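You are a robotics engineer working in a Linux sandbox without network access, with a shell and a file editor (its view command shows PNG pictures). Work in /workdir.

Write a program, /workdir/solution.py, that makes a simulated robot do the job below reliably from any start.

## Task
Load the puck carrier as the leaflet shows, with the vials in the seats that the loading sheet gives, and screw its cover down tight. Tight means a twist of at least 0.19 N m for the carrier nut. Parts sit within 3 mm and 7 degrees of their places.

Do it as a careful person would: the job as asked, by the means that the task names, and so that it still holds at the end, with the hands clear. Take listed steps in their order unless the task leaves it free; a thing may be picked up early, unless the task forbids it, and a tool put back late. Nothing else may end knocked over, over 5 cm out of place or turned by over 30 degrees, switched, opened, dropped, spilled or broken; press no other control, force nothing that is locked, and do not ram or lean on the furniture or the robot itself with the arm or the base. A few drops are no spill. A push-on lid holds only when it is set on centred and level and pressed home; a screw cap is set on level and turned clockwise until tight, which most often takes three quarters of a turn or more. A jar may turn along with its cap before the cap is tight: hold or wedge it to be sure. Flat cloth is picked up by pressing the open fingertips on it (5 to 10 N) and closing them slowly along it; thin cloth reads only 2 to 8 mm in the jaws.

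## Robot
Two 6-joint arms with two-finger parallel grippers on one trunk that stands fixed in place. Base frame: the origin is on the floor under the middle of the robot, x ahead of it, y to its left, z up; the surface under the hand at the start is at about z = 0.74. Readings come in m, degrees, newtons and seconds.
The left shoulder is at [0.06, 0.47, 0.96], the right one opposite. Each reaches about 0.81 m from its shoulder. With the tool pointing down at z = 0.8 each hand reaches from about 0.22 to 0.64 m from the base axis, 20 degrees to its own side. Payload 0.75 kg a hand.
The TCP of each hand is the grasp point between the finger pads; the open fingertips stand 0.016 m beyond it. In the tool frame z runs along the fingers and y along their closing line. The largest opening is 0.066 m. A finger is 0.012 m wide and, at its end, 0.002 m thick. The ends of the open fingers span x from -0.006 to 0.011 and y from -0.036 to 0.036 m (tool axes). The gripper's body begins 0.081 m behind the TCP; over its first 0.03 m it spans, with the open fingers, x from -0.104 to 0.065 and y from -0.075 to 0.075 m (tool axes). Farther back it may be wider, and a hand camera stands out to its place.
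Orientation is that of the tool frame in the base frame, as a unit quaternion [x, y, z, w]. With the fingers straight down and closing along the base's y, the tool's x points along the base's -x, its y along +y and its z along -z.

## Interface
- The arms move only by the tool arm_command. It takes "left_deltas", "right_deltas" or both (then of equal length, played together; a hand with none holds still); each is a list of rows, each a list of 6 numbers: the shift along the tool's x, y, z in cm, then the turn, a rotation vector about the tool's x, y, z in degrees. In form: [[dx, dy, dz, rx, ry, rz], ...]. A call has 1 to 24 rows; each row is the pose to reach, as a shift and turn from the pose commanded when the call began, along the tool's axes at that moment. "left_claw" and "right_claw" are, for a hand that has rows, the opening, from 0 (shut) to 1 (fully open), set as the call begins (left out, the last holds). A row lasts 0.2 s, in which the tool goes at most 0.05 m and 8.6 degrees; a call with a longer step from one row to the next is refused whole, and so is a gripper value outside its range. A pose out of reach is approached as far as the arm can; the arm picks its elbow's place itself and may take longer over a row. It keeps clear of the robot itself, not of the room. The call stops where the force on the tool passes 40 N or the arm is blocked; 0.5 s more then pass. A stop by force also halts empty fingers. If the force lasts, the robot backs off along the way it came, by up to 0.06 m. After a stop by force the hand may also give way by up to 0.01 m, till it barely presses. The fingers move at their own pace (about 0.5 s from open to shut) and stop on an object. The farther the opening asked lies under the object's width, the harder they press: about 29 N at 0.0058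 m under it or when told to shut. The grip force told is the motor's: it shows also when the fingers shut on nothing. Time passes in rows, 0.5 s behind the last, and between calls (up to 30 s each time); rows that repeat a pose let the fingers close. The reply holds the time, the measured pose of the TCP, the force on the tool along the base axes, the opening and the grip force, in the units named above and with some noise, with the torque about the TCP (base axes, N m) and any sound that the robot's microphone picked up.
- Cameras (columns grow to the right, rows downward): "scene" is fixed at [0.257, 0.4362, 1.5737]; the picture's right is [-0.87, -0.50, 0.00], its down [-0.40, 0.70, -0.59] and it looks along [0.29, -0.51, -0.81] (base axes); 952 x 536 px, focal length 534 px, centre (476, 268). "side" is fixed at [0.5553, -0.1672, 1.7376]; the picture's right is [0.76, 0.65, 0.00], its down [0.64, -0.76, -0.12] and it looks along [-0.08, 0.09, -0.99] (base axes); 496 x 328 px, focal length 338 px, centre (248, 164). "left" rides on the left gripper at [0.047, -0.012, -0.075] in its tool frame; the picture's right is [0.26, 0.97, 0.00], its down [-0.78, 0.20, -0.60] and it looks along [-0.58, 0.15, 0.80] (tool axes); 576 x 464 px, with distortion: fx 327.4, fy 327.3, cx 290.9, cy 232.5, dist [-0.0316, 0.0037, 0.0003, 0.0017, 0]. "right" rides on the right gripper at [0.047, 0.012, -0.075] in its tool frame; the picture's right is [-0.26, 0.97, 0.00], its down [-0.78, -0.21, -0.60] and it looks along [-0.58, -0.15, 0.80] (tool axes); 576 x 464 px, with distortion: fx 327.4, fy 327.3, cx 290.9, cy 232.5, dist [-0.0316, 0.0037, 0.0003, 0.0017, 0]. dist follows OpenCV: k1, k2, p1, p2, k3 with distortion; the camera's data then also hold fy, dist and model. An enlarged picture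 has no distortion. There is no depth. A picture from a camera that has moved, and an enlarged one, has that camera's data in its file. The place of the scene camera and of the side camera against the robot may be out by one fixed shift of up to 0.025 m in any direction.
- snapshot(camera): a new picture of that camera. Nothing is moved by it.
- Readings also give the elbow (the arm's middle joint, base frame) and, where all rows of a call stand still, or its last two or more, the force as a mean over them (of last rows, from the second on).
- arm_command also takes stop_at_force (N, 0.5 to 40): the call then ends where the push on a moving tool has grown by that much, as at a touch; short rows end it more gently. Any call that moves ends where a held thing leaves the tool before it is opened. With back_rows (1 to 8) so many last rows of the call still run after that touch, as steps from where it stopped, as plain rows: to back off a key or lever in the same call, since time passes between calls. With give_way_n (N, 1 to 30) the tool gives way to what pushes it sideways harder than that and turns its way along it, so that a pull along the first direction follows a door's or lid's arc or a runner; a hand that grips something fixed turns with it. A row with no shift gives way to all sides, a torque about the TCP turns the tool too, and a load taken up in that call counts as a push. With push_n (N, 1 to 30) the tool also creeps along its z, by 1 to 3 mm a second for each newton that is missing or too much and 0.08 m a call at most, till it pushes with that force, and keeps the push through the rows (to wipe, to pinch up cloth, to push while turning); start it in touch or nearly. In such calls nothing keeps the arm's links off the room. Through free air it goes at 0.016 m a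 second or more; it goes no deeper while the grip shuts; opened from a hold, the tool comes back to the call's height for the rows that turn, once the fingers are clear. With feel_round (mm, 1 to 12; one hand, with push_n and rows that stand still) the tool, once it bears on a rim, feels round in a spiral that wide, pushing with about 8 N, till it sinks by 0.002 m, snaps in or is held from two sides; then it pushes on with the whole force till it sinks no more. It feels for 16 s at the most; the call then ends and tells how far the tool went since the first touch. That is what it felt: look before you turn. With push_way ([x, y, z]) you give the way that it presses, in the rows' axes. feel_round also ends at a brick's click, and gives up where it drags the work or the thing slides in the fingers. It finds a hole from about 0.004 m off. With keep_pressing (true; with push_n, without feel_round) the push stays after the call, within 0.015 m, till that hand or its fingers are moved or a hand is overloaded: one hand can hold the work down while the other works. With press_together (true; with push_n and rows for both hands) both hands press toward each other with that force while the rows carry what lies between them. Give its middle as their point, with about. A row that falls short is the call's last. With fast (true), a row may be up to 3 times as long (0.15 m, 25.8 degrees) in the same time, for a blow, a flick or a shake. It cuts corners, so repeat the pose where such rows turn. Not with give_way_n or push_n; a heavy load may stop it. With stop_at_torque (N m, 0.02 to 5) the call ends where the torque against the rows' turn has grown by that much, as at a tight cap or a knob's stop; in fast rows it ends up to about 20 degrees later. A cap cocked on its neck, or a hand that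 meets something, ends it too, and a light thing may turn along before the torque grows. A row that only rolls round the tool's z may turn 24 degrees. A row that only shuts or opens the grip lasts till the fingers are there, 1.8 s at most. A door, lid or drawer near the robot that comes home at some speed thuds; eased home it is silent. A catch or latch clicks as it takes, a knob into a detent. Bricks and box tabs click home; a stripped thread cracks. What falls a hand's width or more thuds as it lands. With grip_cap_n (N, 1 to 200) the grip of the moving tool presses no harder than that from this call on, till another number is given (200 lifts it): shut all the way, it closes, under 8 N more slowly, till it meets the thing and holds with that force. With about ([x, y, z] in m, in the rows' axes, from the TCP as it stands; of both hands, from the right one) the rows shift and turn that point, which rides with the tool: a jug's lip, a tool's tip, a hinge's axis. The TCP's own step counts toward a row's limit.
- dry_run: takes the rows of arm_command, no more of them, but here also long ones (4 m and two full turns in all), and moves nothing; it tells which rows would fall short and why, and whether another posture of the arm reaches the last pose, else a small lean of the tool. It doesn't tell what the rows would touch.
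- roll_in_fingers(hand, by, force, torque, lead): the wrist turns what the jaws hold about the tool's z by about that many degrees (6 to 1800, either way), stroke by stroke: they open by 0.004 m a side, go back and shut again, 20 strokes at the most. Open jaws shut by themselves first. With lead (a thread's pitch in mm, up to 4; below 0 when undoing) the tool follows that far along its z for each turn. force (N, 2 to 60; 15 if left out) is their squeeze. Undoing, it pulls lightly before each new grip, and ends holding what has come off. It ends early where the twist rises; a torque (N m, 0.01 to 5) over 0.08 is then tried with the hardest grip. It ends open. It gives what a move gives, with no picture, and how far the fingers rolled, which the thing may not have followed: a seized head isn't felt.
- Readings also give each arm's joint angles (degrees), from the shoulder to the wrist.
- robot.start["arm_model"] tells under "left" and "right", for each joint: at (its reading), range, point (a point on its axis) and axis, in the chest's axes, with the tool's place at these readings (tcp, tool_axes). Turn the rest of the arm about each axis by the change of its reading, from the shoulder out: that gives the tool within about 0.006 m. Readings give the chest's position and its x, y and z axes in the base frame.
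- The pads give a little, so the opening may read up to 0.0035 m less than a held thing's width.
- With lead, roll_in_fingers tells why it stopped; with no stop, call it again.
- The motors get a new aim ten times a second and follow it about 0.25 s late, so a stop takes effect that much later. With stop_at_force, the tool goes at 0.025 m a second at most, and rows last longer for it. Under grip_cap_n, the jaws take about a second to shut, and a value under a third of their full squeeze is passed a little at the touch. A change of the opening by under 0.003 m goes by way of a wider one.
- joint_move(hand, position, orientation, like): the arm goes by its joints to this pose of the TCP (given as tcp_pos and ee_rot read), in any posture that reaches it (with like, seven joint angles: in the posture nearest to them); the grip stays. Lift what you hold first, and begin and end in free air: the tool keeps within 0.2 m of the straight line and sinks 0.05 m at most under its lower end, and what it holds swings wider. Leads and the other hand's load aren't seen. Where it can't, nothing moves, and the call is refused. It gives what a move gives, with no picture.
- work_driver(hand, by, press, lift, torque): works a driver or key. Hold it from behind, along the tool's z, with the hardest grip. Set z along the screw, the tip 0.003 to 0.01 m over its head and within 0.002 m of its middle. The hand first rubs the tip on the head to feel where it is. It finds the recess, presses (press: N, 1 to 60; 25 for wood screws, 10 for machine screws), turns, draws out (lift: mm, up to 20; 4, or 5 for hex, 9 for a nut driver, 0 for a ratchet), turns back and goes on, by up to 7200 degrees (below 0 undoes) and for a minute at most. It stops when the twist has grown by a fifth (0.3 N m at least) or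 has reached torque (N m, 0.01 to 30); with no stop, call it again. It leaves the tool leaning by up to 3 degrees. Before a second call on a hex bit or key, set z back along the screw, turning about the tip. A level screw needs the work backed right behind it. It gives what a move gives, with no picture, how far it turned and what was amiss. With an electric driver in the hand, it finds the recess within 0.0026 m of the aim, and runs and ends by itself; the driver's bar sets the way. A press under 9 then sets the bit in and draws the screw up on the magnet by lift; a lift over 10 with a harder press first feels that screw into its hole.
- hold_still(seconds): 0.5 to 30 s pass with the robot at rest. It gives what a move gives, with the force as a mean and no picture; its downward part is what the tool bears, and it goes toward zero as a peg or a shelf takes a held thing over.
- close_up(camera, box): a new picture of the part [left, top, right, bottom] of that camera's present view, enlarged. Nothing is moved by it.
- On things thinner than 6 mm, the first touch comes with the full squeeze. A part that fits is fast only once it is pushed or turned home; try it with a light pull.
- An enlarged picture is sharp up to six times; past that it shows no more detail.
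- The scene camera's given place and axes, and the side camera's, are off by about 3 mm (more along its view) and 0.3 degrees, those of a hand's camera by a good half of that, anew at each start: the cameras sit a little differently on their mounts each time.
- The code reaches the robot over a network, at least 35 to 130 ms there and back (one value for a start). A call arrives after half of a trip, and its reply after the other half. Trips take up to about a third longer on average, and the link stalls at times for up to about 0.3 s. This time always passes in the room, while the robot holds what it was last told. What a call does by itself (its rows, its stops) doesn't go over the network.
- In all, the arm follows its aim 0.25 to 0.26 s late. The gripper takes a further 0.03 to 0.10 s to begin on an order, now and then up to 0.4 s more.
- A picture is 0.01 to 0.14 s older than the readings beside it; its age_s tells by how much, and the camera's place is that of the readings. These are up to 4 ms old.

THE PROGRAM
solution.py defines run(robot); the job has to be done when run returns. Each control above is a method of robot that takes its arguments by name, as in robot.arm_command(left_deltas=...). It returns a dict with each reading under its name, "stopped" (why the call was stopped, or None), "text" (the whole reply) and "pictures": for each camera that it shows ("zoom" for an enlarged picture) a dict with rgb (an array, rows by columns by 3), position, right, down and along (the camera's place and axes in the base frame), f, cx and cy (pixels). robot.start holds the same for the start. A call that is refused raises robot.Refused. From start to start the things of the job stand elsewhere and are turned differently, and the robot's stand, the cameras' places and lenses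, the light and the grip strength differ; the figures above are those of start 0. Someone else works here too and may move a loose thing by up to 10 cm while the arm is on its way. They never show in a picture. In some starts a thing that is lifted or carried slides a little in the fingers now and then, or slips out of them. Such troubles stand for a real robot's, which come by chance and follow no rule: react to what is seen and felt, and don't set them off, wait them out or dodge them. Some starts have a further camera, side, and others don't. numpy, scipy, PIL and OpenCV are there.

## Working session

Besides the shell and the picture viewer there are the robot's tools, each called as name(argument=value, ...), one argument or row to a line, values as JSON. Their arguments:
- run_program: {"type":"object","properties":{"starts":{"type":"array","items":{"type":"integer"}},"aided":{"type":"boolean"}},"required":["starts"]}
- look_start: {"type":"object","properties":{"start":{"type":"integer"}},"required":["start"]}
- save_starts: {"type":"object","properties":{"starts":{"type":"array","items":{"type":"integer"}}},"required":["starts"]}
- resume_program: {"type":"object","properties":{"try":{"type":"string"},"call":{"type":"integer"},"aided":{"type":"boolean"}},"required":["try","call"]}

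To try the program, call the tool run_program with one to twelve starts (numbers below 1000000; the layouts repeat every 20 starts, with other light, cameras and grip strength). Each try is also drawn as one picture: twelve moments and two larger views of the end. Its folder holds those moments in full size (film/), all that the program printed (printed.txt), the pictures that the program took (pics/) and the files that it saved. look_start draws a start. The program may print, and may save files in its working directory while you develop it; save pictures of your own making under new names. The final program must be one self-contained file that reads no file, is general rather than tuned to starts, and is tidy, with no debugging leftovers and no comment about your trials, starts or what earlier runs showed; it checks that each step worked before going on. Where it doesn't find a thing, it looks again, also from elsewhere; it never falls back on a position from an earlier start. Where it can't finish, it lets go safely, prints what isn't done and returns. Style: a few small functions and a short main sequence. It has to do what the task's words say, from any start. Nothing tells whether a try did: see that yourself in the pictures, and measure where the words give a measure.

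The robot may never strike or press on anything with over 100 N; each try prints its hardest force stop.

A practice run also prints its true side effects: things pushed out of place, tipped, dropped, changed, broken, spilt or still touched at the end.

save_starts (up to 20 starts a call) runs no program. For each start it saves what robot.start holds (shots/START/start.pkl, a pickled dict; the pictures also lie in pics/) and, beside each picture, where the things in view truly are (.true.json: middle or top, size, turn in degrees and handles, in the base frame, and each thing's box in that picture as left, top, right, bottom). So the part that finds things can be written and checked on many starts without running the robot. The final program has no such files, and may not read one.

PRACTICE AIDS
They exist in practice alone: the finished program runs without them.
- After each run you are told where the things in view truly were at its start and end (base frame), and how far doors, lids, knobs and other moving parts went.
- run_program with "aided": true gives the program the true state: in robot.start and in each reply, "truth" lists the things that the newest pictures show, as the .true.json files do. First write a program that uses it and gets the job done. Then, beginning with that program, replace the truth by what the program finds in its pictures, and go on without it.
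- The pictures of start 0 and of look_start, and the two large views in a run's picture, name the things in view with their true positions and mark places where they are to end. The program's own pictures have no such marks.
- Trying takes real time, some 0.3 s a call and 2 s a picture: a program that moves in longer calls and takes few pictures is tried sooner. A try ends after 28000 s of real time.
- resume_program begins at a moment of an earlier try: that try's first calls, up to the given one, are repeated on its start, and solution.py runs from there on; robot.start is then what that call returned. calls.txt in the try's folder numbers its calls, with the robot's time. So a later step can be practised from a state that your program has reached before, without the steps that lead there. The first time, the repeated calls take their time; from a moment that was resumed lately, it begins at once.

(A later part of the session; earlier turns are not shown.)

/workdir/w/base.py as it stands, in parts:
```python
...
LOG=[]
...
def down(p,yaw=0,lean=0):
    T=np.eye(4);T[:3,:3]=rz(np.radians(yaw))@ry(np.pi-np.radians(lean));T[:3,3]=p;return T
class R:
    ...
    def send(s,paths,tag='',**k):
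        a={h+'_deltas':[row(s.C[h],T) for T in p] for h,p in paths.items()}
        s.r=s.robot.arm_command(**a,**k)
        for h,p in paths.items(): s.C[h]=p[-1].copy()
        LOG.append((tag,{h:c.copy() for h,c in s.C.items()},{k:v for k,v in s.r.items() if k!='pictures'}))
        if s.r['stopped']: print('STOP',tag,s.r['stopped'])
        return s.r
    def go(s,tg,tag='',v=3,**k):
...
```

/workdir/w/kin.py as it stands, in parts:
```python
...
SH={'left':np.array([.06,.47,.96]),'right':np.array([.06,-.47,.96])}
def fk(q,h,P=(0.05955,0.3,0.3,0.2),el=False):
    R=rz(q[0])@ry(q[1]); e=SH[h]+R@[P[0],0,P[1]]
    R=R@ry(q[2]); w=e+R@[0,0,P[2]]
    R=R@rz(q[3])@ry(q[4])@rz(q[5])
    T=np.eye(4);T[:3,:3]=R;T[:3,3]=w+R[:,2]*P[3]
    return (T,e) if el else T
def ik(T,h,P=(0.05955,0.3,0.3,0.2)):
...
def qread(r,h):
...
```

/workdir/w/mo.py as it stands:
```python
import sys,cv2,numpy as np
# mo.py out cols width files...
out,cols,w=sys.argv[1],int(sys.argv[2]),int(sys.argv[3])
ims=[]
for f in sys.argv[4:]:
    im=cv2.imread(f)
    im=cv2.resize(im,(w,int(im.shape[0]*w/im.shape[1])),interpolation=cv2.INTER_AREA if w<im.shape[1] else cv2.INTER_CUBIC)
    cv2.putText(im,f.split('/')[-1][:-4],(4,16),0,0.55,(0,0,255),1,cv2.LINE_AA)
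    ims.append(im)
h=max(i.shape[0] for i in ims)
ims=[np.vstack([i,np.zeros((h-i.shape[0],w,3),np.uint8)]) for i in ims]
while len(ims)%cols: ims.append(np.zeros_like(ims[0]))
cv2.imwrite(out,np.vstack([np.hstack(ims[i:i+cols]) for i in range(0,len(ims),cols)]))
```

run_program(
  starts=[1,2,3],
)

```text
start 1: the program crashed; ended at 129 s after 100 calls; force stops 0; side effects: none; picture: runs/004_start1/film.png
truly, at the start (base frame, m): puck carrier middle [0.538, -0.048, 0.779], turned -91.0 degrees; orange vial puck middle [0.475, 0.179, 0.763], turned 92.0 degrees; teal vial puck middle [0.459, 0.298, 0.763], turned -76.0 degrees; red sample vial middle [0.596, -0.269, 0.763], turned 91.0 degrees; yellow sample vial middle [0.545, -0.194, 0.763], turned 91.0 degrees; blue sample vial middle [0.548, -0.346, 0.763], turned 91.0 degrees; green sample vial middle [0.595, -0.193, 0.763], turned 91.0 degrees; black sample vial middle [0.546, -0.27, 0.763], turned 91.0 degrees; green sample vial middle [0.547, -0.308, 0.763], turned 91.0 degrees; blue sample vial middle [0.598, -0.345, 0.763], turned 91.0 degrees; red sample vial middle [0.546, -0.232, 0.763], turned 91.0 degrees; yellow sample vial middle [0.597, -0.307, 0.763], turned 91.0 degrees; carrier cover middle [0.594, 0.255, 0.763], turned -82.0 degrees; carrier nut middle [0.521, 0.246, 0.76], turned 98.0 degrees; vial board middle [0.511, -0.271, 0.746], turned -89.0 degrees; puck board middle [0.526, 0.246, 0.75], turned -82.0 degrees
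truly, at the end (base frame, m): puck carrier middle [0.538, -0.048, 0.779], turned -91.0 degrees; orange vial puck middle [0.475, 0.179, 0.763], turned 92.0 degrees; teal vial puck middle [0.459, 0.298, 0.763], turned -76.0 degrees; red sample vial middle [0.596, -0.269, 0.763], turned 91.0 degrees; yellow sample vial middle [0.545, -0.194, 0.763], turned 91.0 degrees; black sample vial middle [0.546, -0.27, 0.763], turned 91.0 degrees; red sample vial middle [0.546, -0.232, 0.763], turned 91.0 degrees; carrier cover middle [0.594, 0.255, 0.763], turned -82.0 degrees; carrier nut middle [0.521, 0.246, 0.76], turned 98.0 degrees; vial board middle [0.511, -0.271, 0.746], turned -89.0 degrees; purple sample vial middle [0.596, -0.231, 0.763], turned 91.0 degrees; puck board middle [0.526, 0.246, 0.75], turned -82.0 degrees; carrier leaflet middle [0.801, -0.084, 0.873], turned -86.0 degrees
Traceback (most recent call last):
  File "solution.py", line 72, in run
    b.send({h:[fk(q0[h]+d+A*a,h) for a in seq] for h in SH},name)
    ~~~~~~^^^^^^^^^^^^^^^^^^^^^^^^^^^^^^^^^^^^^^^^^^^^^^^^^^^^^^^
  File "solution.py", line 46, in send
    s.r=s.robot.arm_command(**a,**k)
        ~~~~~~~~~~~~~~~~~~~^^^^^^^^^
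Refused: row 2 steps farther than a row can; nothing moved

start 2: the program crashed; ended at 121 s after 100 calls; force stops 0; side effects: none; picture: runs/004_start2/film.png
truly, at the start (base frame, m): puck carrier middle [0.534, -0.035, 0.779], turned -110.0 degrees; orange vial puck middle [0.486, 0.158, 0.763], turned 99.0 degrees; teal vial puck middle [0.455, 0.274, 0.763], turned -69.0 degrees; red sample vial middle [0.635, -0.286, 0.763], turned 87.0 degrees; yellow sample vial middle [0.589, -0.208, 0.763], turned 87.0 degrees; blue sample vial middle [0.581, -0.36, 0.763], turned 87.0 degrees; green sample vial middle [0.639, -0.211, 0.763], turned 87.0 degrees; black sample vial middle [0.585, -0.284, 0.763], turned 87.0 degrees; green sample vial middle [0.583, -0.322, 0.763], turned 87.0 degrees; blue sample vial middle [0.631, -0.362, 0.763], turned 87.0 degrees; red sample vial middle [0.587, -0.246, 0.763], turned 87.0 degrees; yellow sample vial middle [0.633, -0.324, 0.763], turned 87.0 degrees; carrier cover middle [0.595, 0.249, 0.763], turned -75.0 degrees; carrier nut middle [0.524, 0.23, 0.76], turned 105.0 degrees; vial board middle [0.55, -0.282, 0.746], turned -93.0 degrees; purple sample vial middle [0.637, -0.248, 0.763], turned 87.0 degrees
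truly, at the end (base frame, m): puck carrier middle [0.6, 0.016, 0.779], turned -110.0 degrees; orange vial puck middle [0.486, 0.158, 0.763], turned 99.0 degrees; teal vial puck middle [0.455, 0.274, 0.763], turned -69.0 degrees; red sample vial middle [0.635, -0.286, 0.763], turned 87.0 degrees; yellow sample vial middle [0.589, -0.208, 0.763], turned 87.0 degrees; blue sample vial middle [0.581, -0.36, 0.763], turned 87.0 degrees; green sample vial middle [0.639, -0.211, 0.763], turned 87.0 degrees; black sample vial middle [0.585, -0.284, 0.763], turned 87.0 degrees; green sample vial middle [0.583, -0.322, 0.763], turned 87.0 degrees; blue sample vial middle [0.631, -0.362, 0.763], turned 87.0 degrees; red sample vial middle [0.587, -0.246, 0.763], turned 87.0 degrees; yellow sample vial middle [0.633, -0.324, 0.763], turned 87.0 degrees; carrier cover middle [0.595, 0.249, 0.763], turned -75.0 degrees; carrier nut middle [0.524, 0.23, 0.76], turned 105.0 degrees; vial board middle [0.55, -0.282, 0.746], turned -93.0 degrees; puck board middle [0.529, 0.231, 0.75], turned -75.0 degrees
Traceback (most recent call last):
  File "solution.py", line 72, in run
    b.send({h:[fk(q0[h]+d+A*a,h) for a in seq] for h in SH},name)
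    ~~~~~~^^^^^^^^^^^^^^^^^^^^^^^^^^^^^^^^^^^^^^^^^^^^^^^^^^^^^^^
  File "solution.py", line 46, in send
    s.r=s.robot.arm_command(**a,**k)
        ~~~~~~~~~~~~~~~~~~~^^^^^^^^^
Refused: row 2 steps farther than a row can; nothing moved

start 3: the program crashed; ended at 121 s after 100 calls; force stops 0; side effects: none; picture: runs/004_start3/film.png
truly, at the start (base frame, m): puck carrier middle [0.528, -0.046, 0.779], turned -99.0 degrees; orange vial puck middle [0.483, 0.165, 0.763], turned 81.0 degrees; teal vial puck middle [0.489, 0.285, 0.763], turned -87.0 degrees; red sample vial middle [0.625, -0.276, 0.763], turned 93.0 degrees; yellow sample vial middle [0.57, -0.203, 0.763], turned 93.0 degrees; blue sample vial middle [0.579, -0.355, 0.763], turned 93.0 degrees; green sample vial middle [0.62, -0.2, 0.763], turned 93.0 degrees; black sample vial middle [0.575, -0.279, 0.763], turned 93.0 degrees; green sample vial middle [0.577, -0.317, 0.763], turned 93.0 degrees; blue sample vial middle [0.629, -0.352, 0.763], turned 93.0 degrees; red sample vial middle [0.572, -0.241, 0.763], turned 93.0 degrees; yellow sample vial middle [0.627, -0.314, 0.763], turned 93.0 degrees; carrier cover middle [0.614, 0.219, 0.763], turned -93.0 degrees; carrier nut middle [0.541, 0.223, 0.76], turned 87.0 degrees; vial board middle [0.54, -0.281, 0.746], turned -87.0 degrees; puck board middle [0.546, 0.222, 0.75], turned -93.0 degrees
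truly, at the end (base frame, m): puck carrier middle [0.528, -0.046, 0.779], turned -99.0 degrees; orange vial puck middle [0.483, 0.165, 0.763], turned 81.0 degrees; teal vial puck middle [0.489, 0.285, 0.763], turned -87.0 degrees; red sample vial middle [0.625, -0.276, 0.763], turned 93.0 degrees; yellow sample vial middle [0.57, -0.203, 0.763], turned 93.0 degrees; blue sample vial middle [0.579, -0.355, 0.763], turned 93.0 degrees; green sample vial middle [0.62, -0.2, 0.763], turned 93.0 degrees; black sample vial middle [0.575, -0.279, 0.763], turned 93.0 degrees; green sample vial middle [0.577, -0.317, 0.763], turned 93.0 degrees; blue sample vial middle [0.629, -0.352, 0.763], turned 93.0 degrees; red sample vial middle [0.572, -0.241, 0.763], turned 93.0 degrees; yellow sample vial middle [0.627, -0.314, 0.763], turned 93.0 degrees; carrier cover middle [0.614, 0.219, 0.763], turned -93.0 degrees; carrier nut middle [0.541, 0.223, 0.76], turned 87.0 degrees; vial board middle [0.54, -0.281, 0.746], turned -87.0 degrees; purple sample vial middle [0.622, -0.238, 0.763], turned 93.0 degrees
Traceback (most recent call last):
  File "solution.py", line 72, in run
    b.send({h:[fk(q0[h]+d+A*a,h) for a in seq] for h in SH},name)
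    ~~~~~~^^^^^^^^^^^^^^^^^^^^^^^^^^^^^^^^^^^^^^^^^^^^^^^^^^^^^^^
  File "solution.py", line 46, in send
    s.r=s.robot.arm_command(**a,**k)
        ~~~~~~~~~~~~~~~~~~~^^^^^^^^^
Refused: row 2 steps farther than a row can; nothing moved
```

```bash
cd /workdir; cat > w/plot.py <<'E'
import cv2,numpy as np
COL=[(200,0,0),(0,0,220),(0,150,0),(0,150,220),(180,0,180),(120,120,0),(0,0,0)]
def panel(series,w=800,h=200,title='',xs=None,line=True):
    im=np.full((h,w,3),255,np.uint8)
    lo=min(np.min(s) for s in series);hi=max(np.max(s) for s in series);m=(hi-lo)*.05+1e-9;lo-=m;hi+=m
    xs=xs or [np.arange(len(s)) for s in series]
    x0=min(np.min(x) for x in xs);x1=max(np.max(x) for x in xs)+1e-9
    st=10**np.floor(np.log10((hi-lo)/2));st*= 5 if (hi-lo)/st>15 else 2 if (hi-lo)/st>8 else 1
    for g in np.arange(np.ceil(lo/st),hi/st)*st:
        y=int(h-(g-lo)/(hi-lo)*h);cv2.line(im,(0,y),(w,y),(215,215,215));cv2.putText(im,'%.3g'%g,(0,y),0,.35,(0,0,0))
    for s,x,c in zip(series,xs,COL*5):
        p=np.c_[30+(np.array(x)-x0)/(x1-x0)*(w-35),h-(np.array(s)-lo)/(hi-lo)*h].astype(np.int32)
        if line: cv2.polylines(im,[p],False,c,1,cv2.LINE_AA)
        for a in p: cv2.circle(im,tuple(map(int,a)),2,c,-1)
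    cv2.putText(im,title+' x:%.3g..%.3g'%(x0,x1),(50,14),0,.45,(0,0,0));cv2.rectangle(im,(0,0),(w-1,h-1),(0,0,0))
    return im
E
python3 -c "
import sys,pickle,glob;sys.path.insert(0,'w')
from kin import *
from plot import *
np.set_printoptions(precision=2,suppress=True,linewidth=200)
E=[]
for f in sorted(glob.glob('runs/00[456]*/log.pkl')):
  L=pickle.load(open(f,'rb'))
  for h in SH:
    QC=np.degrees([ik(C[h],h) for t,C,r in L]);QM=np.degrees([qread(r,h) for t,C,r in L]);E.append(QC-QM)
    tg=np.array([l[0] for l in L])
    P=np.array([(C[h][:3,3]-r[h+'_tcp_pos'])*1000 for t,C,r in L])
    for n in('d1','d2','d3'): print(f[5:15],h,n,E[-1][tg==n].mean(0),E[-1][tg==n].std(0),P[tg==n].std(0))
cv2.imwrite('w/a.png',np.vstack([panel([e[:,j] for e in E],1500,230,'j%d'%j) for j in range(6)]))
"

```

```text
Traceback (most recent call last):
  File "<string>", line 14, in <module>
    cv2.imwrite('w/a.png',np.vstack([panel([e[:,j] for e in E],1500,230,'j%d'%j) for j in range(6)]))
                                     ~~~~~^^^^^^^^^^^^^^^^^^^^^^^^^^^^^^^^^^^^^^
  File "/workdir/w/plot.py", line 5, in panel
    lo=min(np.min(s) for s in series);hi=max(np.max(s) for s in series);m=(hi-lo)*.05+1e-9;lo-=m;hi+=m
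ValueError: min() iterable argument is empty
```

View /workdir/w/a.png

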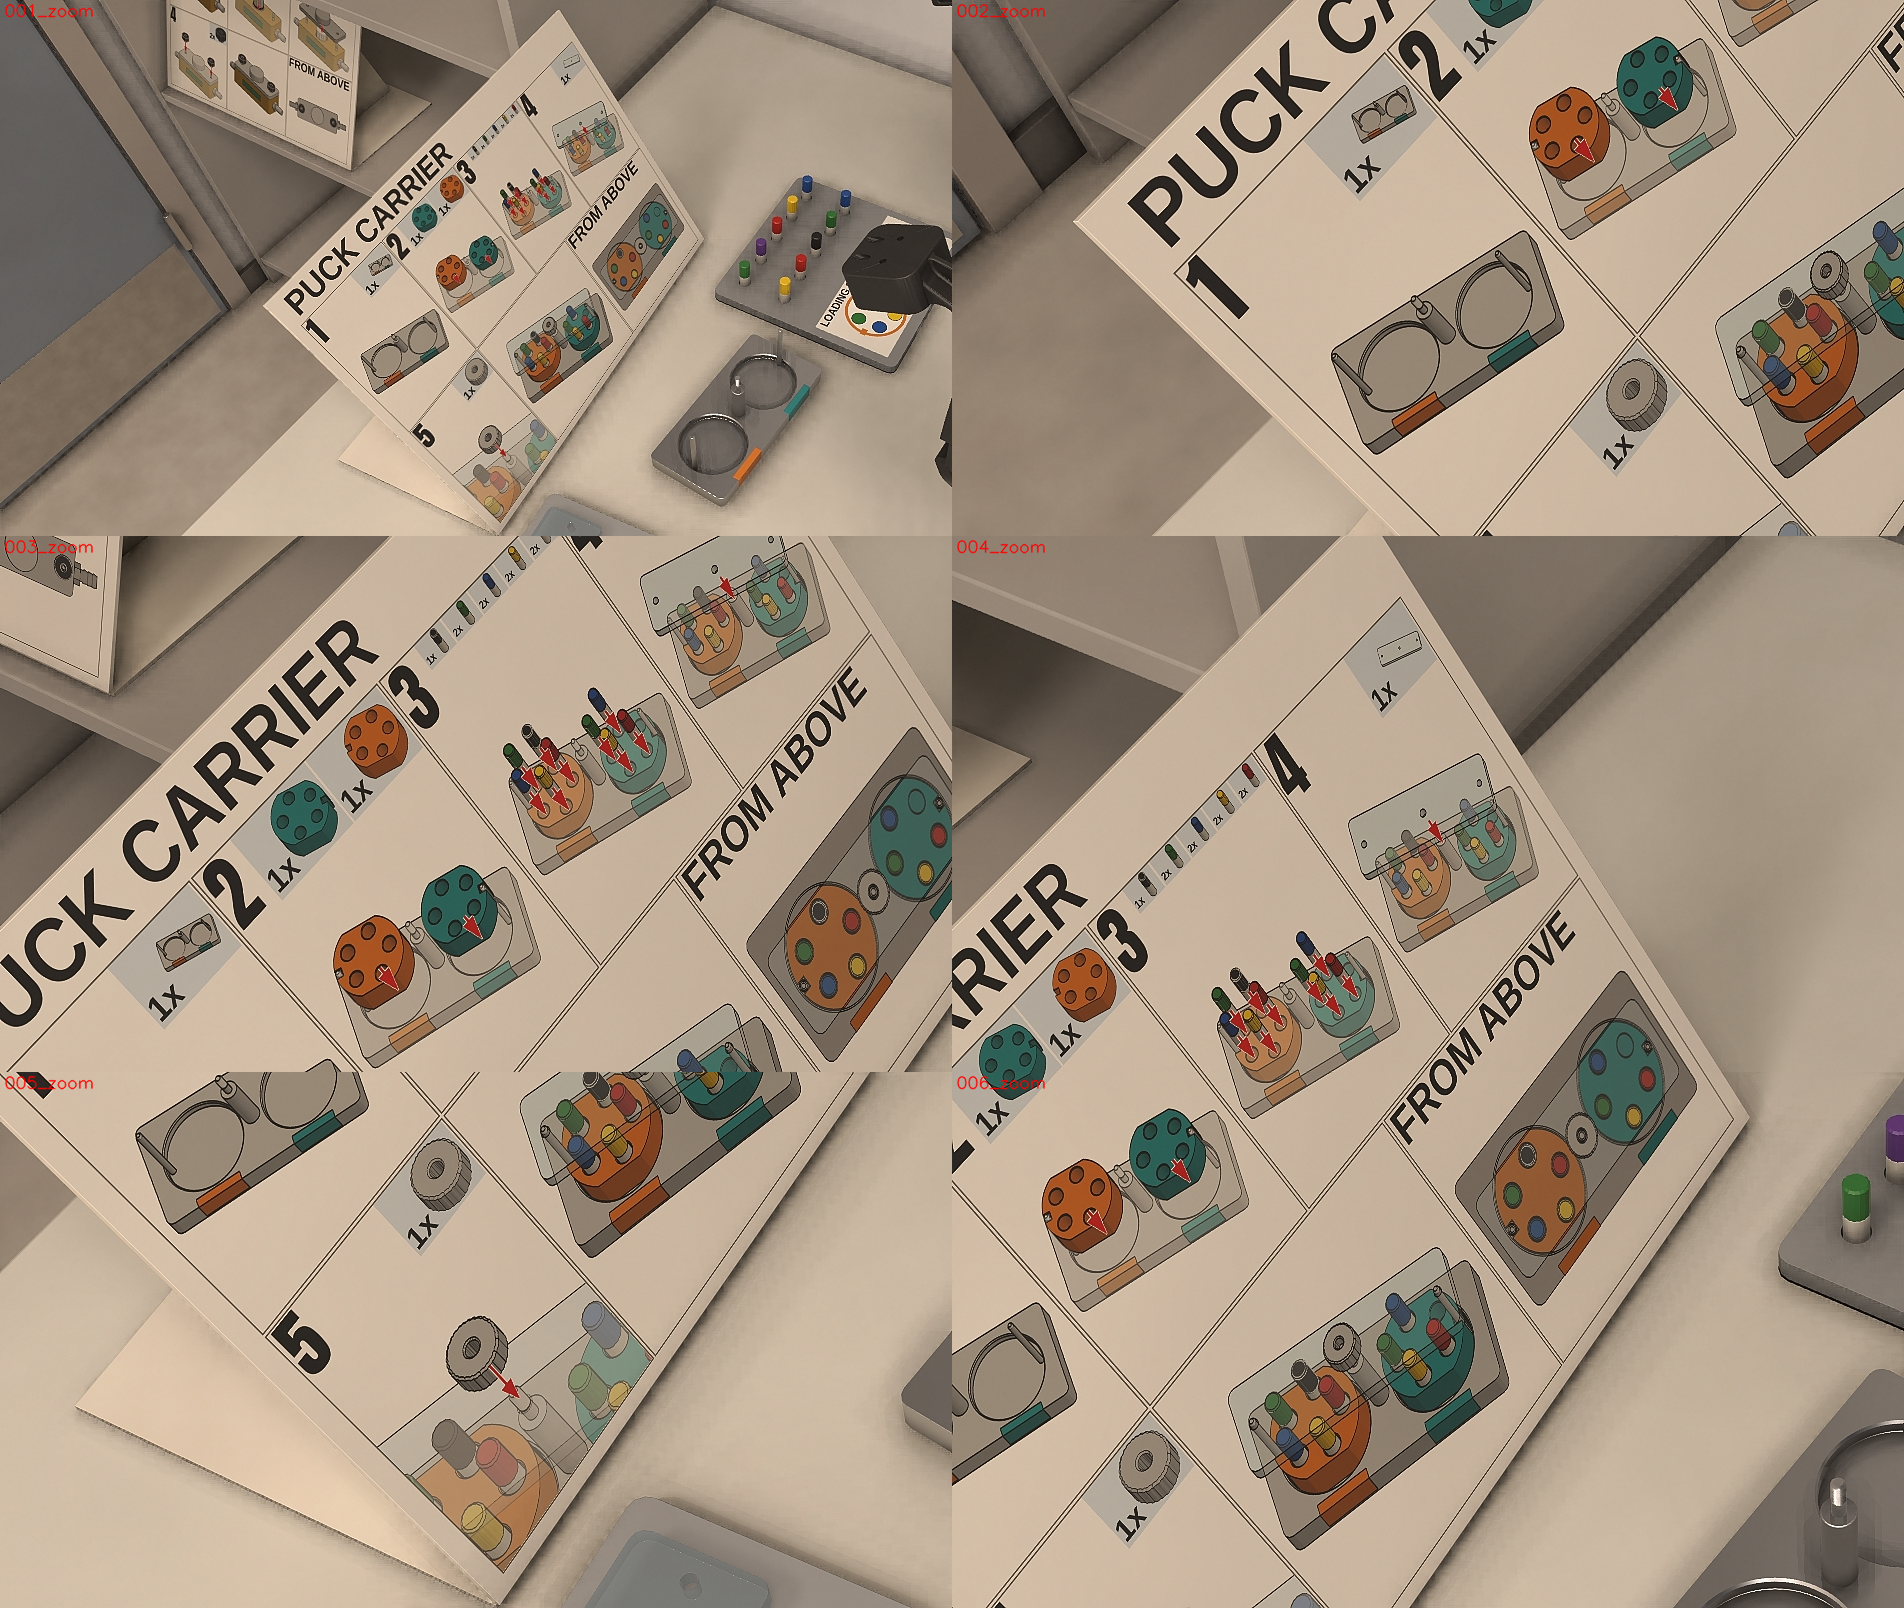

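```bash
cd /workdir; rm w/a.png; cat >> w/base.py <<'E'
def run(robot):
    try: main(robot)
    finally: pickle.dump(LOG,open('log.pkl','wb'))
E
cat > w/exp.py <<'E'
def shot(b,h,zoom=None):
    r=b.robot.snapshot(camera=h) if zoom is None else b.robot.close_up(camera=h,box=zoom)
    LOG.append(('pic',h,list(r['pictures'].values())[0],{k:v for k,v in b.r.items() if k!='pictures'}))
def main(robot):
    b=R(robot)
    b.go({'right':down([0.47,-0.14,0.86],35,15),'left':down([0.42,0.12,0.87],-70,15)})
    q0={h:ik(b.C[h],h) for h in SH}
    d=0
    for s in [1]*16+[-1]*32+[1]*26:
        d+=s*np.radians(.1)
        b.send({h:[fk(q0[h]+d,h)] for h in SH},'step')
    rng=np.random.default_rng(0)
    A=np.radians([.4,.8,-.6,.25,.25,.3])
    for name,seq in [('d1',[2,-1.7,1.45,-1.25,1.1,-1,.8,0]),('d2',[1.6,1.6,-1.3,-1.3,1.1,1.1,-1,-1,.9,.9,0]),('d3',[2.5,-2.3,2.1,-1.9,1.7,-1.55,1.4,-1.25,1.1,-1,0])]:
        for i in range(10):
            d=np.radians(rng.normal(0,.25,6))
            b.send({h:[fk(q0[h]+d+A*a,h) for a in seq] for h in SH},name)
    for Rr,Ll in [(([0.50,-0.07,0.86],40,25),([0.45,0.21,0.85],-90,0)),(([0.49,-0.08,0.83],0,25),([0.47,0.17,0.81],-90,0)),(([0.47,-0.04,0.90],70,25),([0.47,0.28,0.81],-90,15)),
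                  (([0.52,-0.26,0.86],0,10),([0.55,0.22,0.85],-90,15)),(([0.56,-0.26,0.82],20,15),([0.59,0.22,0.80],-90,15)),(([0.47,-0.27,0.88],0,0),([0.53,0.22,0.80],-20,0)),
                  (([0.40,-0.27,0.88],0,0),([0.49,0.04,0.88],-45,25)),(([0.40,-0.27,0.98],0,0),([0.40,0.15,0.98],-20,0))]:
        b.go({'right':down(*Rr),'left':down(*Ll)})
        b.r=robot.hold_still(seconds=.5)
        for h in SH: shot(b,h); shot(b,h,[100,60,476,364])
E
cat w/kin.py w/base.py w/exp.py > solution.py
```

```text
(no output)
```

run_program(
  starts=[0,1,3],
)

```text
start 0: the program ran to its end; ended at 174 s after 153 calls; force stops 0; side effects: none; picture: runs/005_start0/film.png
truly, at the start (base frame, m): puck carrier middle [0.541, -0.036, 0.779], turned -94.0 degrees; orange vial puck middle [0.48, 0.158, 0.763], turned 89.0 degrees; teal vial puck middle [0.468, 0.277, 0.763], turned -79.0 degrees; red sample vial middle [0.627, -0.267, 0.763], turned 91.0 degrees; yellow sample vial middle [0.575, -0.192, 0.763], turned 91.0 degrees; blue sample vial middle [0.579, -0.344, 0.763], turned 91.0 degrees; green sample vial middle [0.625, -0.191, 0.763], turned 91.0 degrees; black sample vial middle [0.577, -0.268, 0.763], turned 91.0 degrees; green sample vial middle [0.578, -0.306, 0.763], turned 91.0 degrees; blue sample vial middle [0.629, -0.343, 0.763], turned 91.0 degrees; red sample vial middle [0.576, -0.23, 0.763], turned 91.0 degrees; yellow sample vial middle [0.628, -0.305, 0.763], turned 91.0 degrees; carrier cover middle [0.601, 0.23, 0.763], turned -85.0 degrees; carrier nut middle [0.529, 0.223, 0.76], turned 95.0 degrees; vial board middle [0.542, -0.269, 0.746], turned -89.0 degrees; purple sample vial middle [0.626, -0.229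, 0.763], turned 91.0 degrees
truly, at the end (base frame, m): puck carrier middle [0.541, -0.036, 0.779], turned -94.0 degrees; orange vial puck middle [0.48, 0.158, 0.763], turned 89.0 degrees; teal vial puck middle [0.468, 0.277, 0.763], turned -79.0 degrees; red sample vial middle [0.627, -0.267, 0.763], turned 91.0 degrees; yellow sample vial middle [0.575, -0.192, 0.763], turned 91.0 degrees; blue sample vial middle [0.579, -0.344, 0.763], turned 91.0 degrees; green sample vial middle [0.625, -0.191, 0.763], turned 91.0 degrees; black sample vial middle [0.577, -0.268, 0.763], turned 91.0 degrees; green sample vial middle [0.578, -0.306, 0.763], turned 91.0 degrees; blue sample vial middle [0.629, -0.343, 0.763], turned 91.0 degrees; red sample vial middle [0.576, -0.23, 0.763], turned 91.0 degrees; yellow sample vial middle [0.628, -0.305, 0.763], turned 91.0 degrees; carrier cover middle [0.601, 0.23, 0.763], turned -85.0 degrees; carrier nut middle [0.529, 0.223, 0.76], turned 95.0 degrees; vial board middle [0.542, -0.269, 0.746], turned -89.0 degrees; puck board middle [0.534, 0.223, 0.75], turned -85.0 degrees

start 1: the program ran to its end; ended at 178 s after 153 calls; force stops 0; side effects: none; picture: runs/005_start1/film.png
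truly, at the start (base frame, m): puck carrier middle [0.538, -0.048, 0.779], turned -91.0 degrees; orange vial puck middle [0.475, 0.179, 0.763], turned 92.0 degrees; teal vial puck middle [0.459, 0.298, 0.763], turned -76.0 degrees; red sample vial middle [0.596, -0.269, 0.763], turned 91.0 degrees; yellow sample vial middle [0.545, -0.194, 0.763], turned 91.0 degrees; blue sample vial middle [0.548, -0.346, 0.763], turned 91.0 degrees; green sample vial middle [0.595, -0.193, 0.763], turned 91.0 degrees; black sample vial middle [0.546, -0.27, 0.763], turned 91.0 degrees; green sample vial middle [0.547, -0.308, 0.763], turned 91.0 degrees; blue sample vial middle [0.598, -0.345, 0.763], turned 91.0 degrees; red sample vial middle [0.546, -0.232, 0.763], turned 91.0 degrees; yellow sample vial middle [0.597, -0.307, 0.763], turned 91.0 degrees; carrier cover middle [0.594, 0.255, 0.763], turned -82.0 degrees; carrier nut middle [0.521, 0.246, 0.76], turned 98.0 degrees; vial board middle [0.511, -0.271, 0.746], turned -89.0 degrees; puck board middle [0.526, 0.246, 0.75], turned -82.0 degrees
truly, at the end (base frame, m): puck carrier middle [0.538, -0.048, 0.779], turned -91.0 degrees; orange vial puck middle [0.475, 0.179, 0.763], turned 92.0 degrees; teal vial puck middle [0.459, 0.298, 0.763], turned -76.0 degrees; red sample vial middle [0.596, -0.269, 0.763], turned 91.0 degrees; yellow sample vial middle [0.545, -0.194, 0.763], turned 91.0 degrees; blue sample vial middle [0.548, -0.346, 0.763], turned 91.0 degrees; green sample vial middle [0.595, -0.193, 0.763], turned 91.0 degrees; black sample vial middle [0.546, -0.27, 0.763], turned 91.0 degrees; green sample vial middle [0.547, -0.308, 0.763], turned 91.0 degrees; blue sample vial middle [0.598,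 -0.345, 0.763], turned 91.0 degrees; red sample vial middle [0.546, -0.232, 0.763], turned 91.0 degrees; yellow sample vial middle [0.597, -0.307, 0.763], turned 91.0 degrees; carrier cover middle [0.594, 0.255, 0.763], turned -82.0 degrees; carrier nut middle [0.521, 0.246, 0.76], turned 98.0 degrees; vial board middle [0.511, -0.271, 0.746], turned -89.0 degrees; puck board middle [0.526, 0.246, 0.75], turned -82.0 degrees

start 3: the program ran to its end; ended at 166 s after 153 calls; force stops 0; side effects: none; picture: runs/005_start3/film.png
truly, at the start (base frame, m): puck carrier middle [0.528, -0.046, 0.779], turned -99.0 degrees; orange vial puck middle [0.483, 0.165, 0.763], turned 81.0 degrees; teal vial puck middle [0.489, 0.285, 0.763], turned -87.0 degrees; red sample vial middle [0.625, -0.276, 0.763], turned 93.0 degrees; yellow sample vial middle [0.57, -0.203, 0.763], turned 93.0 degrees; blue sample vial middle [0.579, -0.355, 0.763], turned 93.0 degrees; green sample vial middle [0.62, -0.2, 0.763], turned 93.0 degrees; black sample vial middle [0.575, -0.279, 0.763], turned 93.0 degrees; green sample vial middle [0.577, -0.317, 0.763], turned 93.0 degrees; blue sample vial middle [0.629, -0.352, 0.763], turned 93.0 degrees; red sample vial middle [0.572, -0.241, 0.763], turned 93.0 degrees; yellow sample vial middle [0.627, -0.314, 0.763], turned 93.0 degrees; carrier cover middle [0.614, 0.219, 0.763], turned -93.0 degrees; carrier nut middle [0.541, 0.223, 0.76], turned 87.0 degrees; vial board middle [0.54, -0.281, 0.746], turned -87.0 degrees; puck board middle [0.546, 0.222, 0.75], turned -93.0 degrees
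truly, at the end (base frame, m): puck carrier middle [0.528, -0.046, 0.779], turned -99.0 degrees; orange vial puck middle [0.483, 0.165, 0.763], turned 81.0 degrees; teal vial puck middle [0.489, 0.285, 0.763], turned -87.0 degrees; red sample vial middle [0.625, -0.276, 0.763], turned 93.0 degrees; yellow sample vial middle [0.57, -0.203, 0.763], turned 93.0 degrees; blue sample vial middle [0.579, -0.355, 0.763], turned 93.0 degrees; green sample vial middle [0.62, -0.2, 0.763], turned 93.0 degrees; black sample vial middle [0.575, -0.279, 0.763], turned 93.0 degrees; green sample vial middle [0.577, -0.317, 0.763], turned 93.0 degrees; blue sample vial middle [0.629, -0.352, 0.763], turned 93.0 degrees; red sample vial middle [0.572, -0.241, 0.763], turned 93.0 degrees; yellow sample vial middle [0.627, -0.314, 0.763], turned 93.0 degrees; carrier cover middle [0.614, 0.219, 0.763], turned -93.0 degrees; carrier nut middle [0.541, 0.223, 0.76], turned 87.0 degrees; vial board middle [0.54, -0.281, 0.746], turned -87.0 degrees; puck board middle [0.546, 0.222, 0.75], turned -93.0 degrees
```

```bash
cd /workdir; python3 -c "
import sys,pickle,glob;sys.path.insert(0,'w')
from kin import *
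from plot import *
np.set_printoptions(precision=2,suppress=True,linewidth=200)
E=[]
for f in sorted(glob.glob('runs/005*/log.pkl')):
  L=[l for l in pickle.load(open(f,'rb')) if l[0]!='pic']
  for h in SH:
    QC=np.degrees([ik(C[h],h) for t,C,r in L]);QM=np.degrees([qread(r,h) for t,C,r in L]);E.append(np.nan_to_num(QC-QM))
    tg=np.array([l[0] for l in L])
    P=np.array([(C[h][:3,3]-r[h+'_tcp_pos'])*1000 for t,C,r in L])
    for n in('d1','d2','d3'): print(f[5:15],h,n,E[-1][tg==n].mean(0),E[-1][tg==n].std(0),P[tg==n].std(0))
cv2.imwrite('w/a.png',np.vstack([panel([e[:105,j] for e in E],1400,200,'j%d'%j) for j in range(6)]))
"

```

```text
005_start0 left d1 [-0.08 -0.49  0.05  0.48 -0.15 -0.38] [0.07 0.11 0.1  0.12 0.09 0.14] [0.75 0.63 0.87]
005_start0 left d2 [-0.08 -0.34  0.08  0.48 -0.34 -0.36] [0.08 0.12 0.18 0.13 0.17 0.12] [0.84 0.41 0.51]
005_start0 left d3 [-0.08 -0.37 -0.09  0.59 -0.07 -0.4 ] [0.07 0.07 0.14 0.11 0.13 0.11] [0.56 0.63 0.72]
005_start0 right d1 [-0.03 -0.82  0.49 -0.15 -0.53  0.06] [0.1  0.09 0.12 0.12 0.21 0.18] [0.78 0.92 0.84]
005_start0 right d2 [ 0.04 -0.58  0.38 -0.14 -0.57  0.03] [0.06 0.12 0.16 0.12 0.16 0.2 ] [0.62 0.56 0.75]
005_start0 right d3 [-0.05 -0.73  0.4  -0.05 -0.31  0.11] [0.07 0.13 0.2  0.13 0.18 0.13] [0.78 0.88 1.51]
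005_start1 left d1 [-0.1  -0.5   0.06  0.49 -0.21 -0.49] [0.04 0.09 0.12 0.1  0.19 0.15] [0.44 0.39 0.63]
005_start1 left d2 [-0.08 -0.37  0.13  0.31 -0.29 -0.39] [0.11 0.06 0.09 0.17 0.1  0.2 ] [0.45 0.75 0.47]
005_start1 left d3 [-0.06 -0.37  0.01  0.53 -0.14 -0.38] [0.05 0.12 0.11 0.19 0.16 0.12] [0.91 0.64 1.13]
005_start1 right d1 [-0.01 -0.86  0.43 -0.1  -0.5   0.04] [0.04 0.1  0.13 0.13 0.09 0.12] [0.49 0.9  1.02]
005_start1 right d2 [-0.16 -0.65  0.43 -0.04 -0.6  -0.16] [0.06 0.05 0.12 0.1  0.12 0.17] [0.63 0.56 0.73]
005_start1 right d3 [ 0.08 -0.7   0.33 -0.08 -0.34  0.22] [0.05 0.1  0.16 0.13 0.11 0.12] [0.68 0.86 0.72]
005_start3 left d1 [-0.03 -0.32 -0.11  0.27 -0.18 -0.18] [0.08 0.15 0.16 0.16 0.15 0.06] [0.63 1.01 1.02]
005_start3 left d2 [-0.1  -0.18 -0.06  0.34 -0.29 -0.25] [0.1  0.12 0.15 0.14 0.12 0.18] [0.61 0.67 0.67]
005_start3 left d3 [-0.11 -0.21 -0.12  0.37 -0.04 -0.32] [0.08 0.09 0.16 0.11 0.15 0.14] [1.18 0.59 0.77]
005_start3 right d1 [-0.01 -0.81  0.45 -0.11 -0.64 -0.04] [0.07 0.12 0.16 0.11 0.12 0.14] [0.84 0.59 0.88]
005_start3 right d2 [-0.15 -0.63  0.38 -0.13 -0.74 -0.1 ] [0.14 0.13 0.2  0.15 0.14 0.24] [0.86 0.94 0.7 ]
005_start3 right d3 [ 0.   -0.66  0.38 -0.06 -0.46 -0.04] [0.06 0.14 0.19 0.09 0.14 0.17] [0.72 0.65 1.14]
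```

View /workdir/w/a.png

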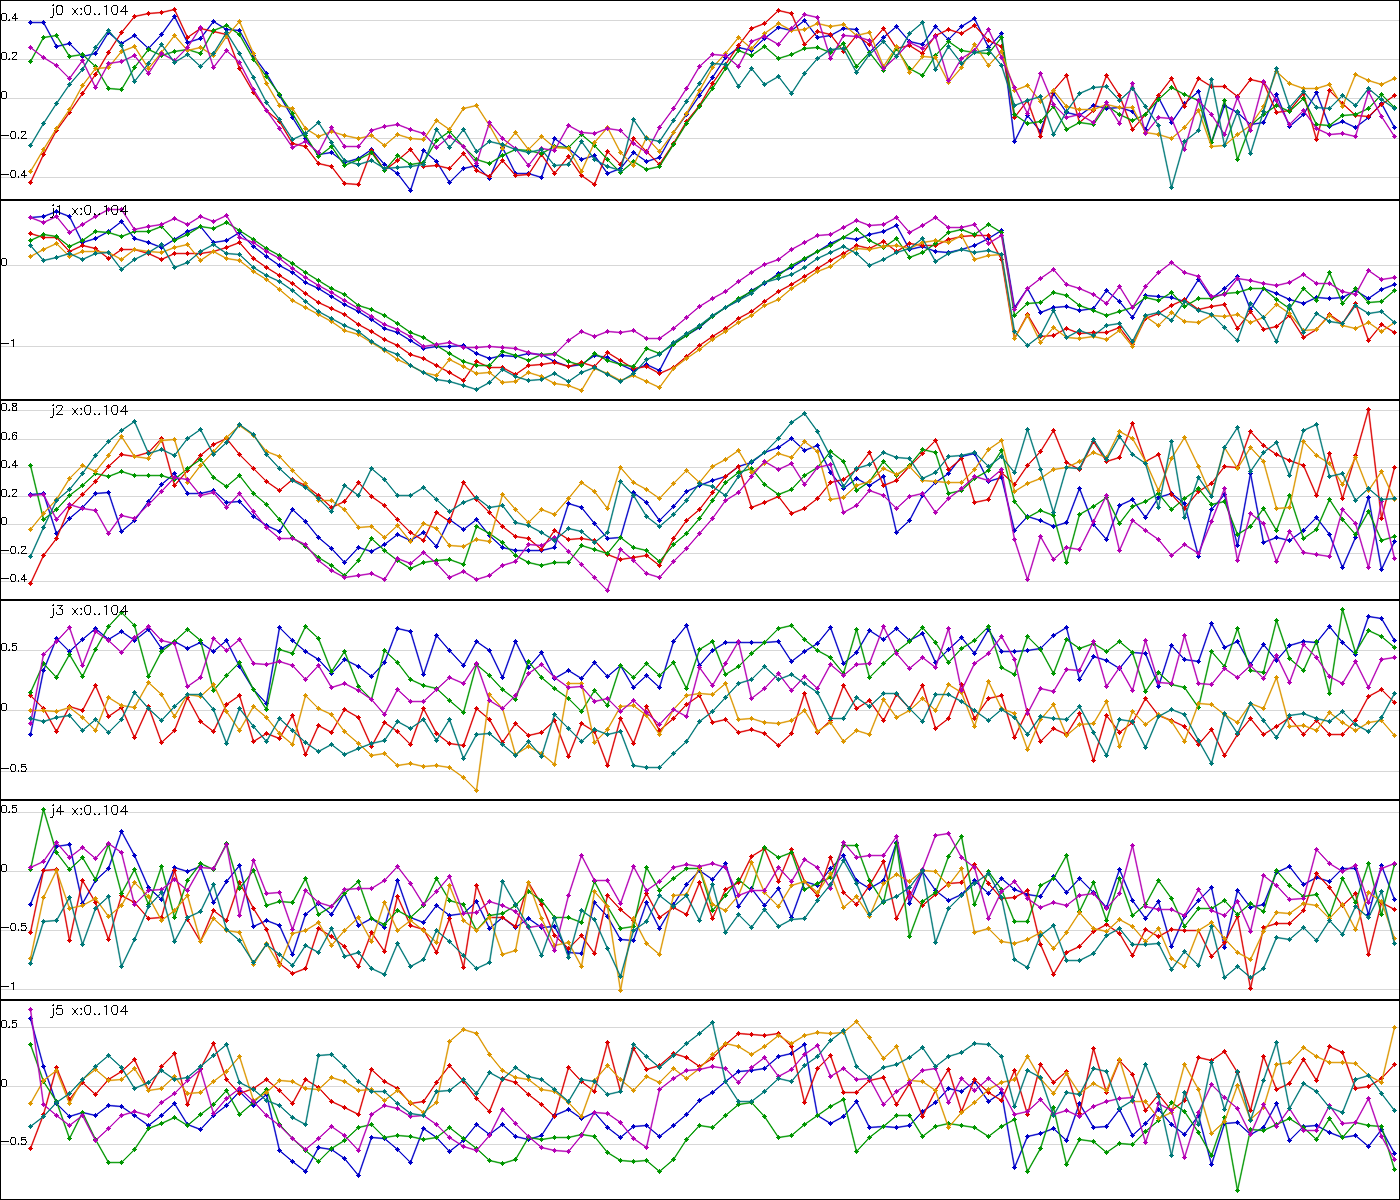

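```bash
cd /workdir; ls runs/005_start0/pics | head -20 | tr '\n' ' '; python3 w/mo.py w/b.png 4 480 $(ls runs/005_start0/pics/*zoom.png)
```

```text
000_left.json 000_left.png 000_right.json 000_right.png 000_scene.json 000_scene.png 000_side.json 000_side.png 131_left.json 131_left.png 132_zoom.json 132_zoom.png 133_right.json 133_right.png 134_zoom.json 134_zoom.png 138_left.json 138_left.png 139_zoom.json 139_zoom.png 
```

View /workdir/w/b.png

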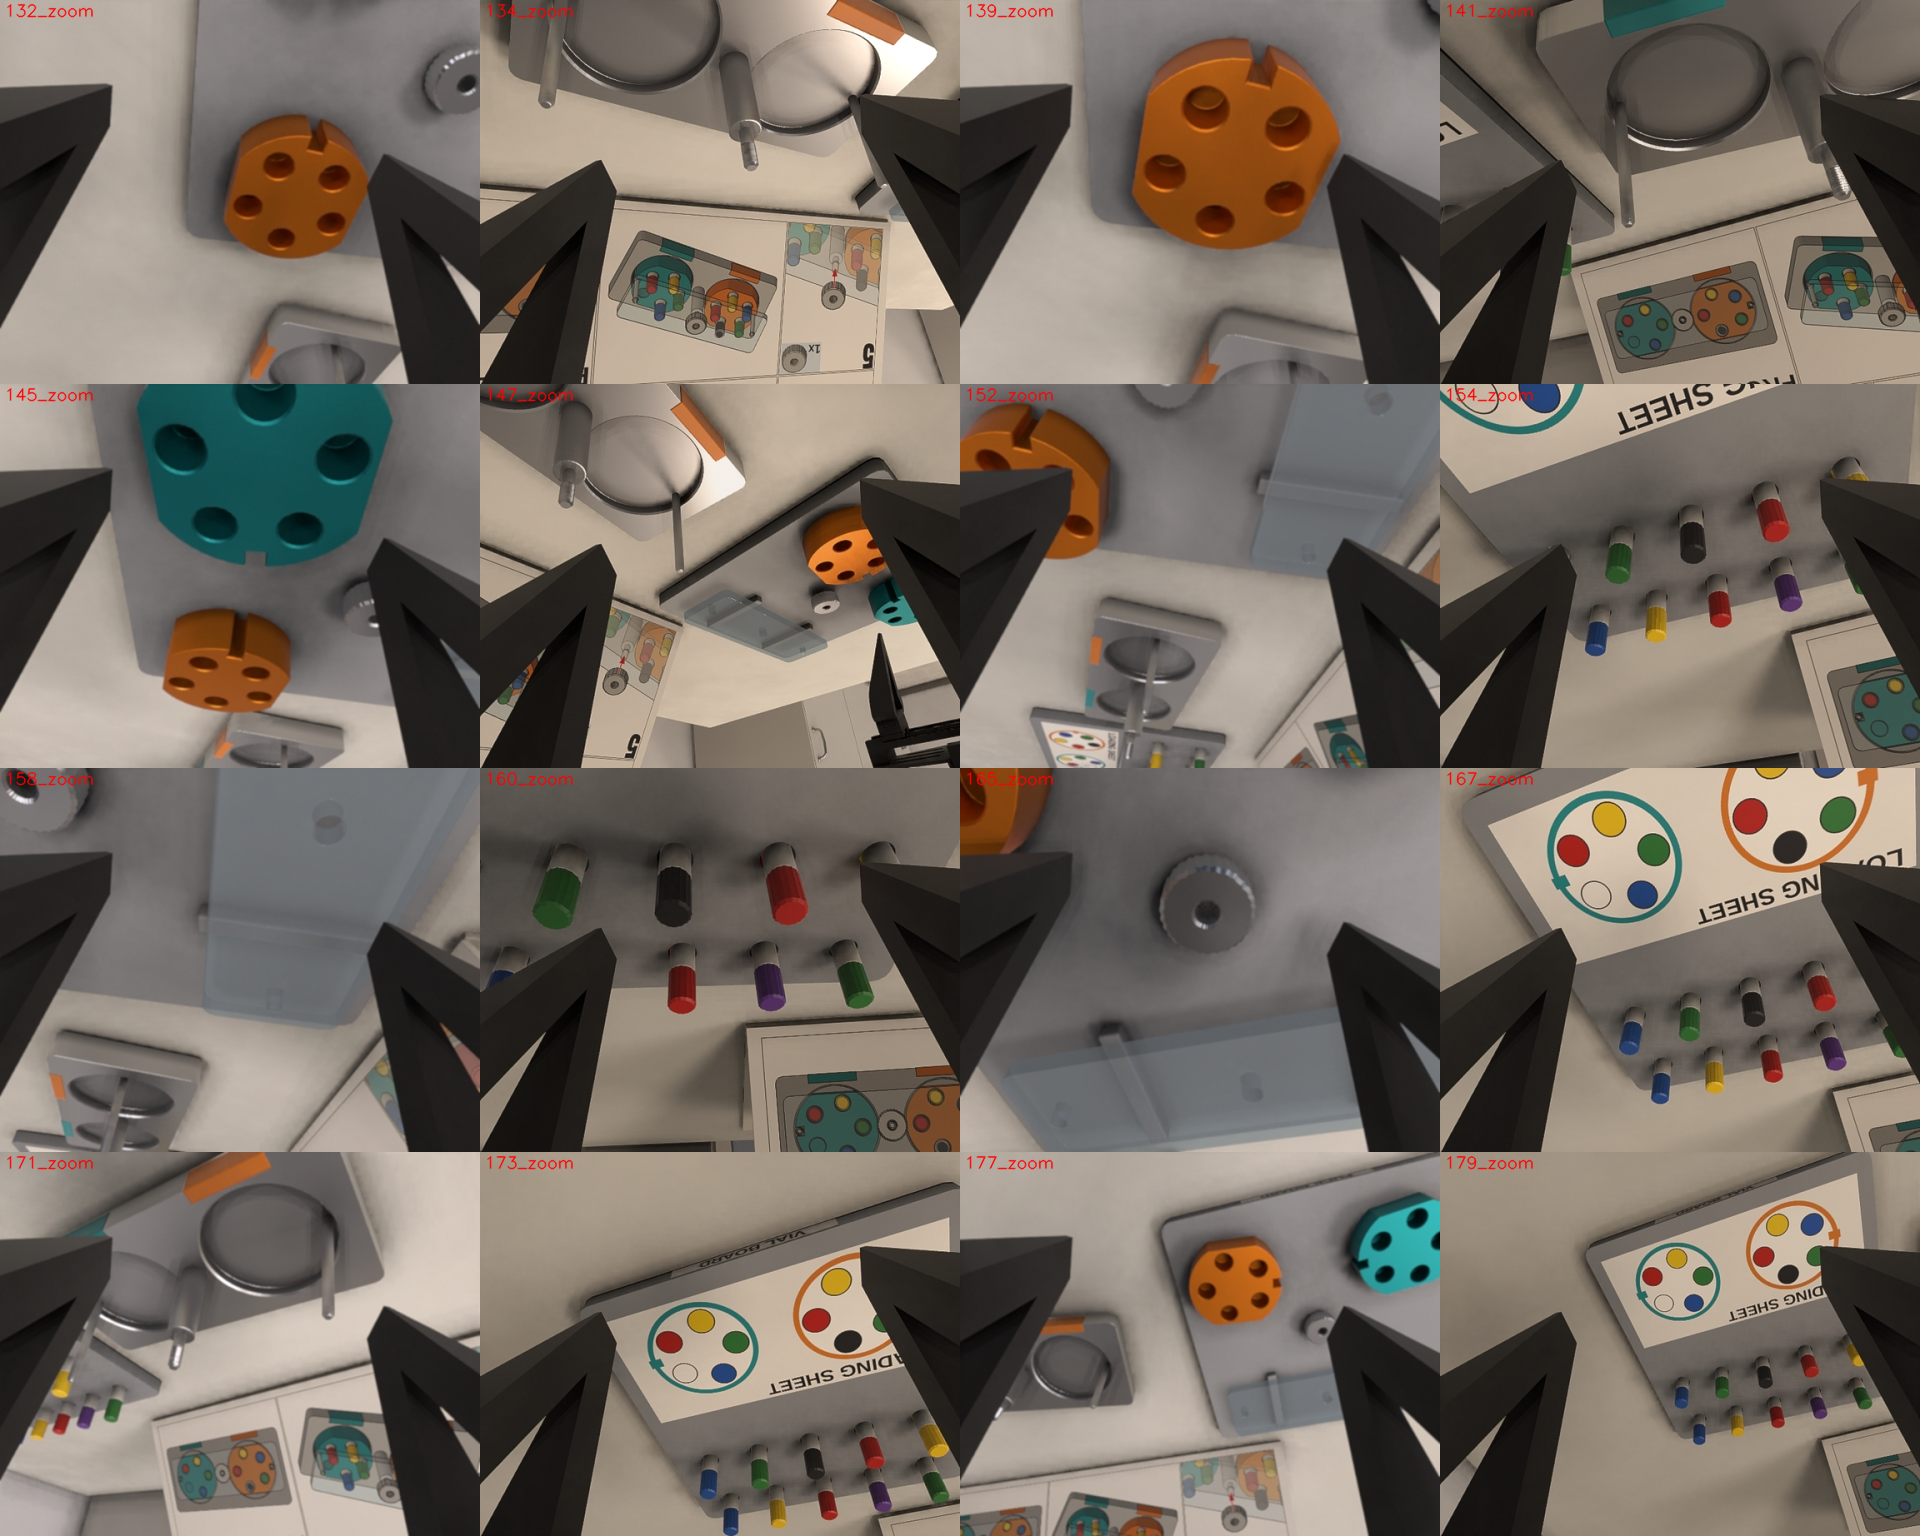

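```bash
cd /workdir; P=runs/005_start0/pics; Q=runs/005_start1/pics; ls $Q | grep zoom.png | tr '\n' ' '; Z=($(ls $Q/*zoom.png)); Y=($(ls runs/005_start3/pics/*zoom.png)); python3 w/mo.py w/b.png 3 660 $P/141_zoom.png $P/160_zoom.png ${Z[2]} ${Z[8]} ${Z[10]} ${Z[3]} ${Y[8]} ${Y[4]} ${Y[3]}
```

```text
133_zoom.png 135_zoom.png 139_zoom.png 141_zoom.png 146_zoom.png 148_zoom.png 152_zoom.png 154_zoom.png 159_zoom.png 161_zoom.png 165_zoom.png 167_zoom.png 171_zoom.png 173_zoom.png 178_zoom.png 180_zoom.png 
```

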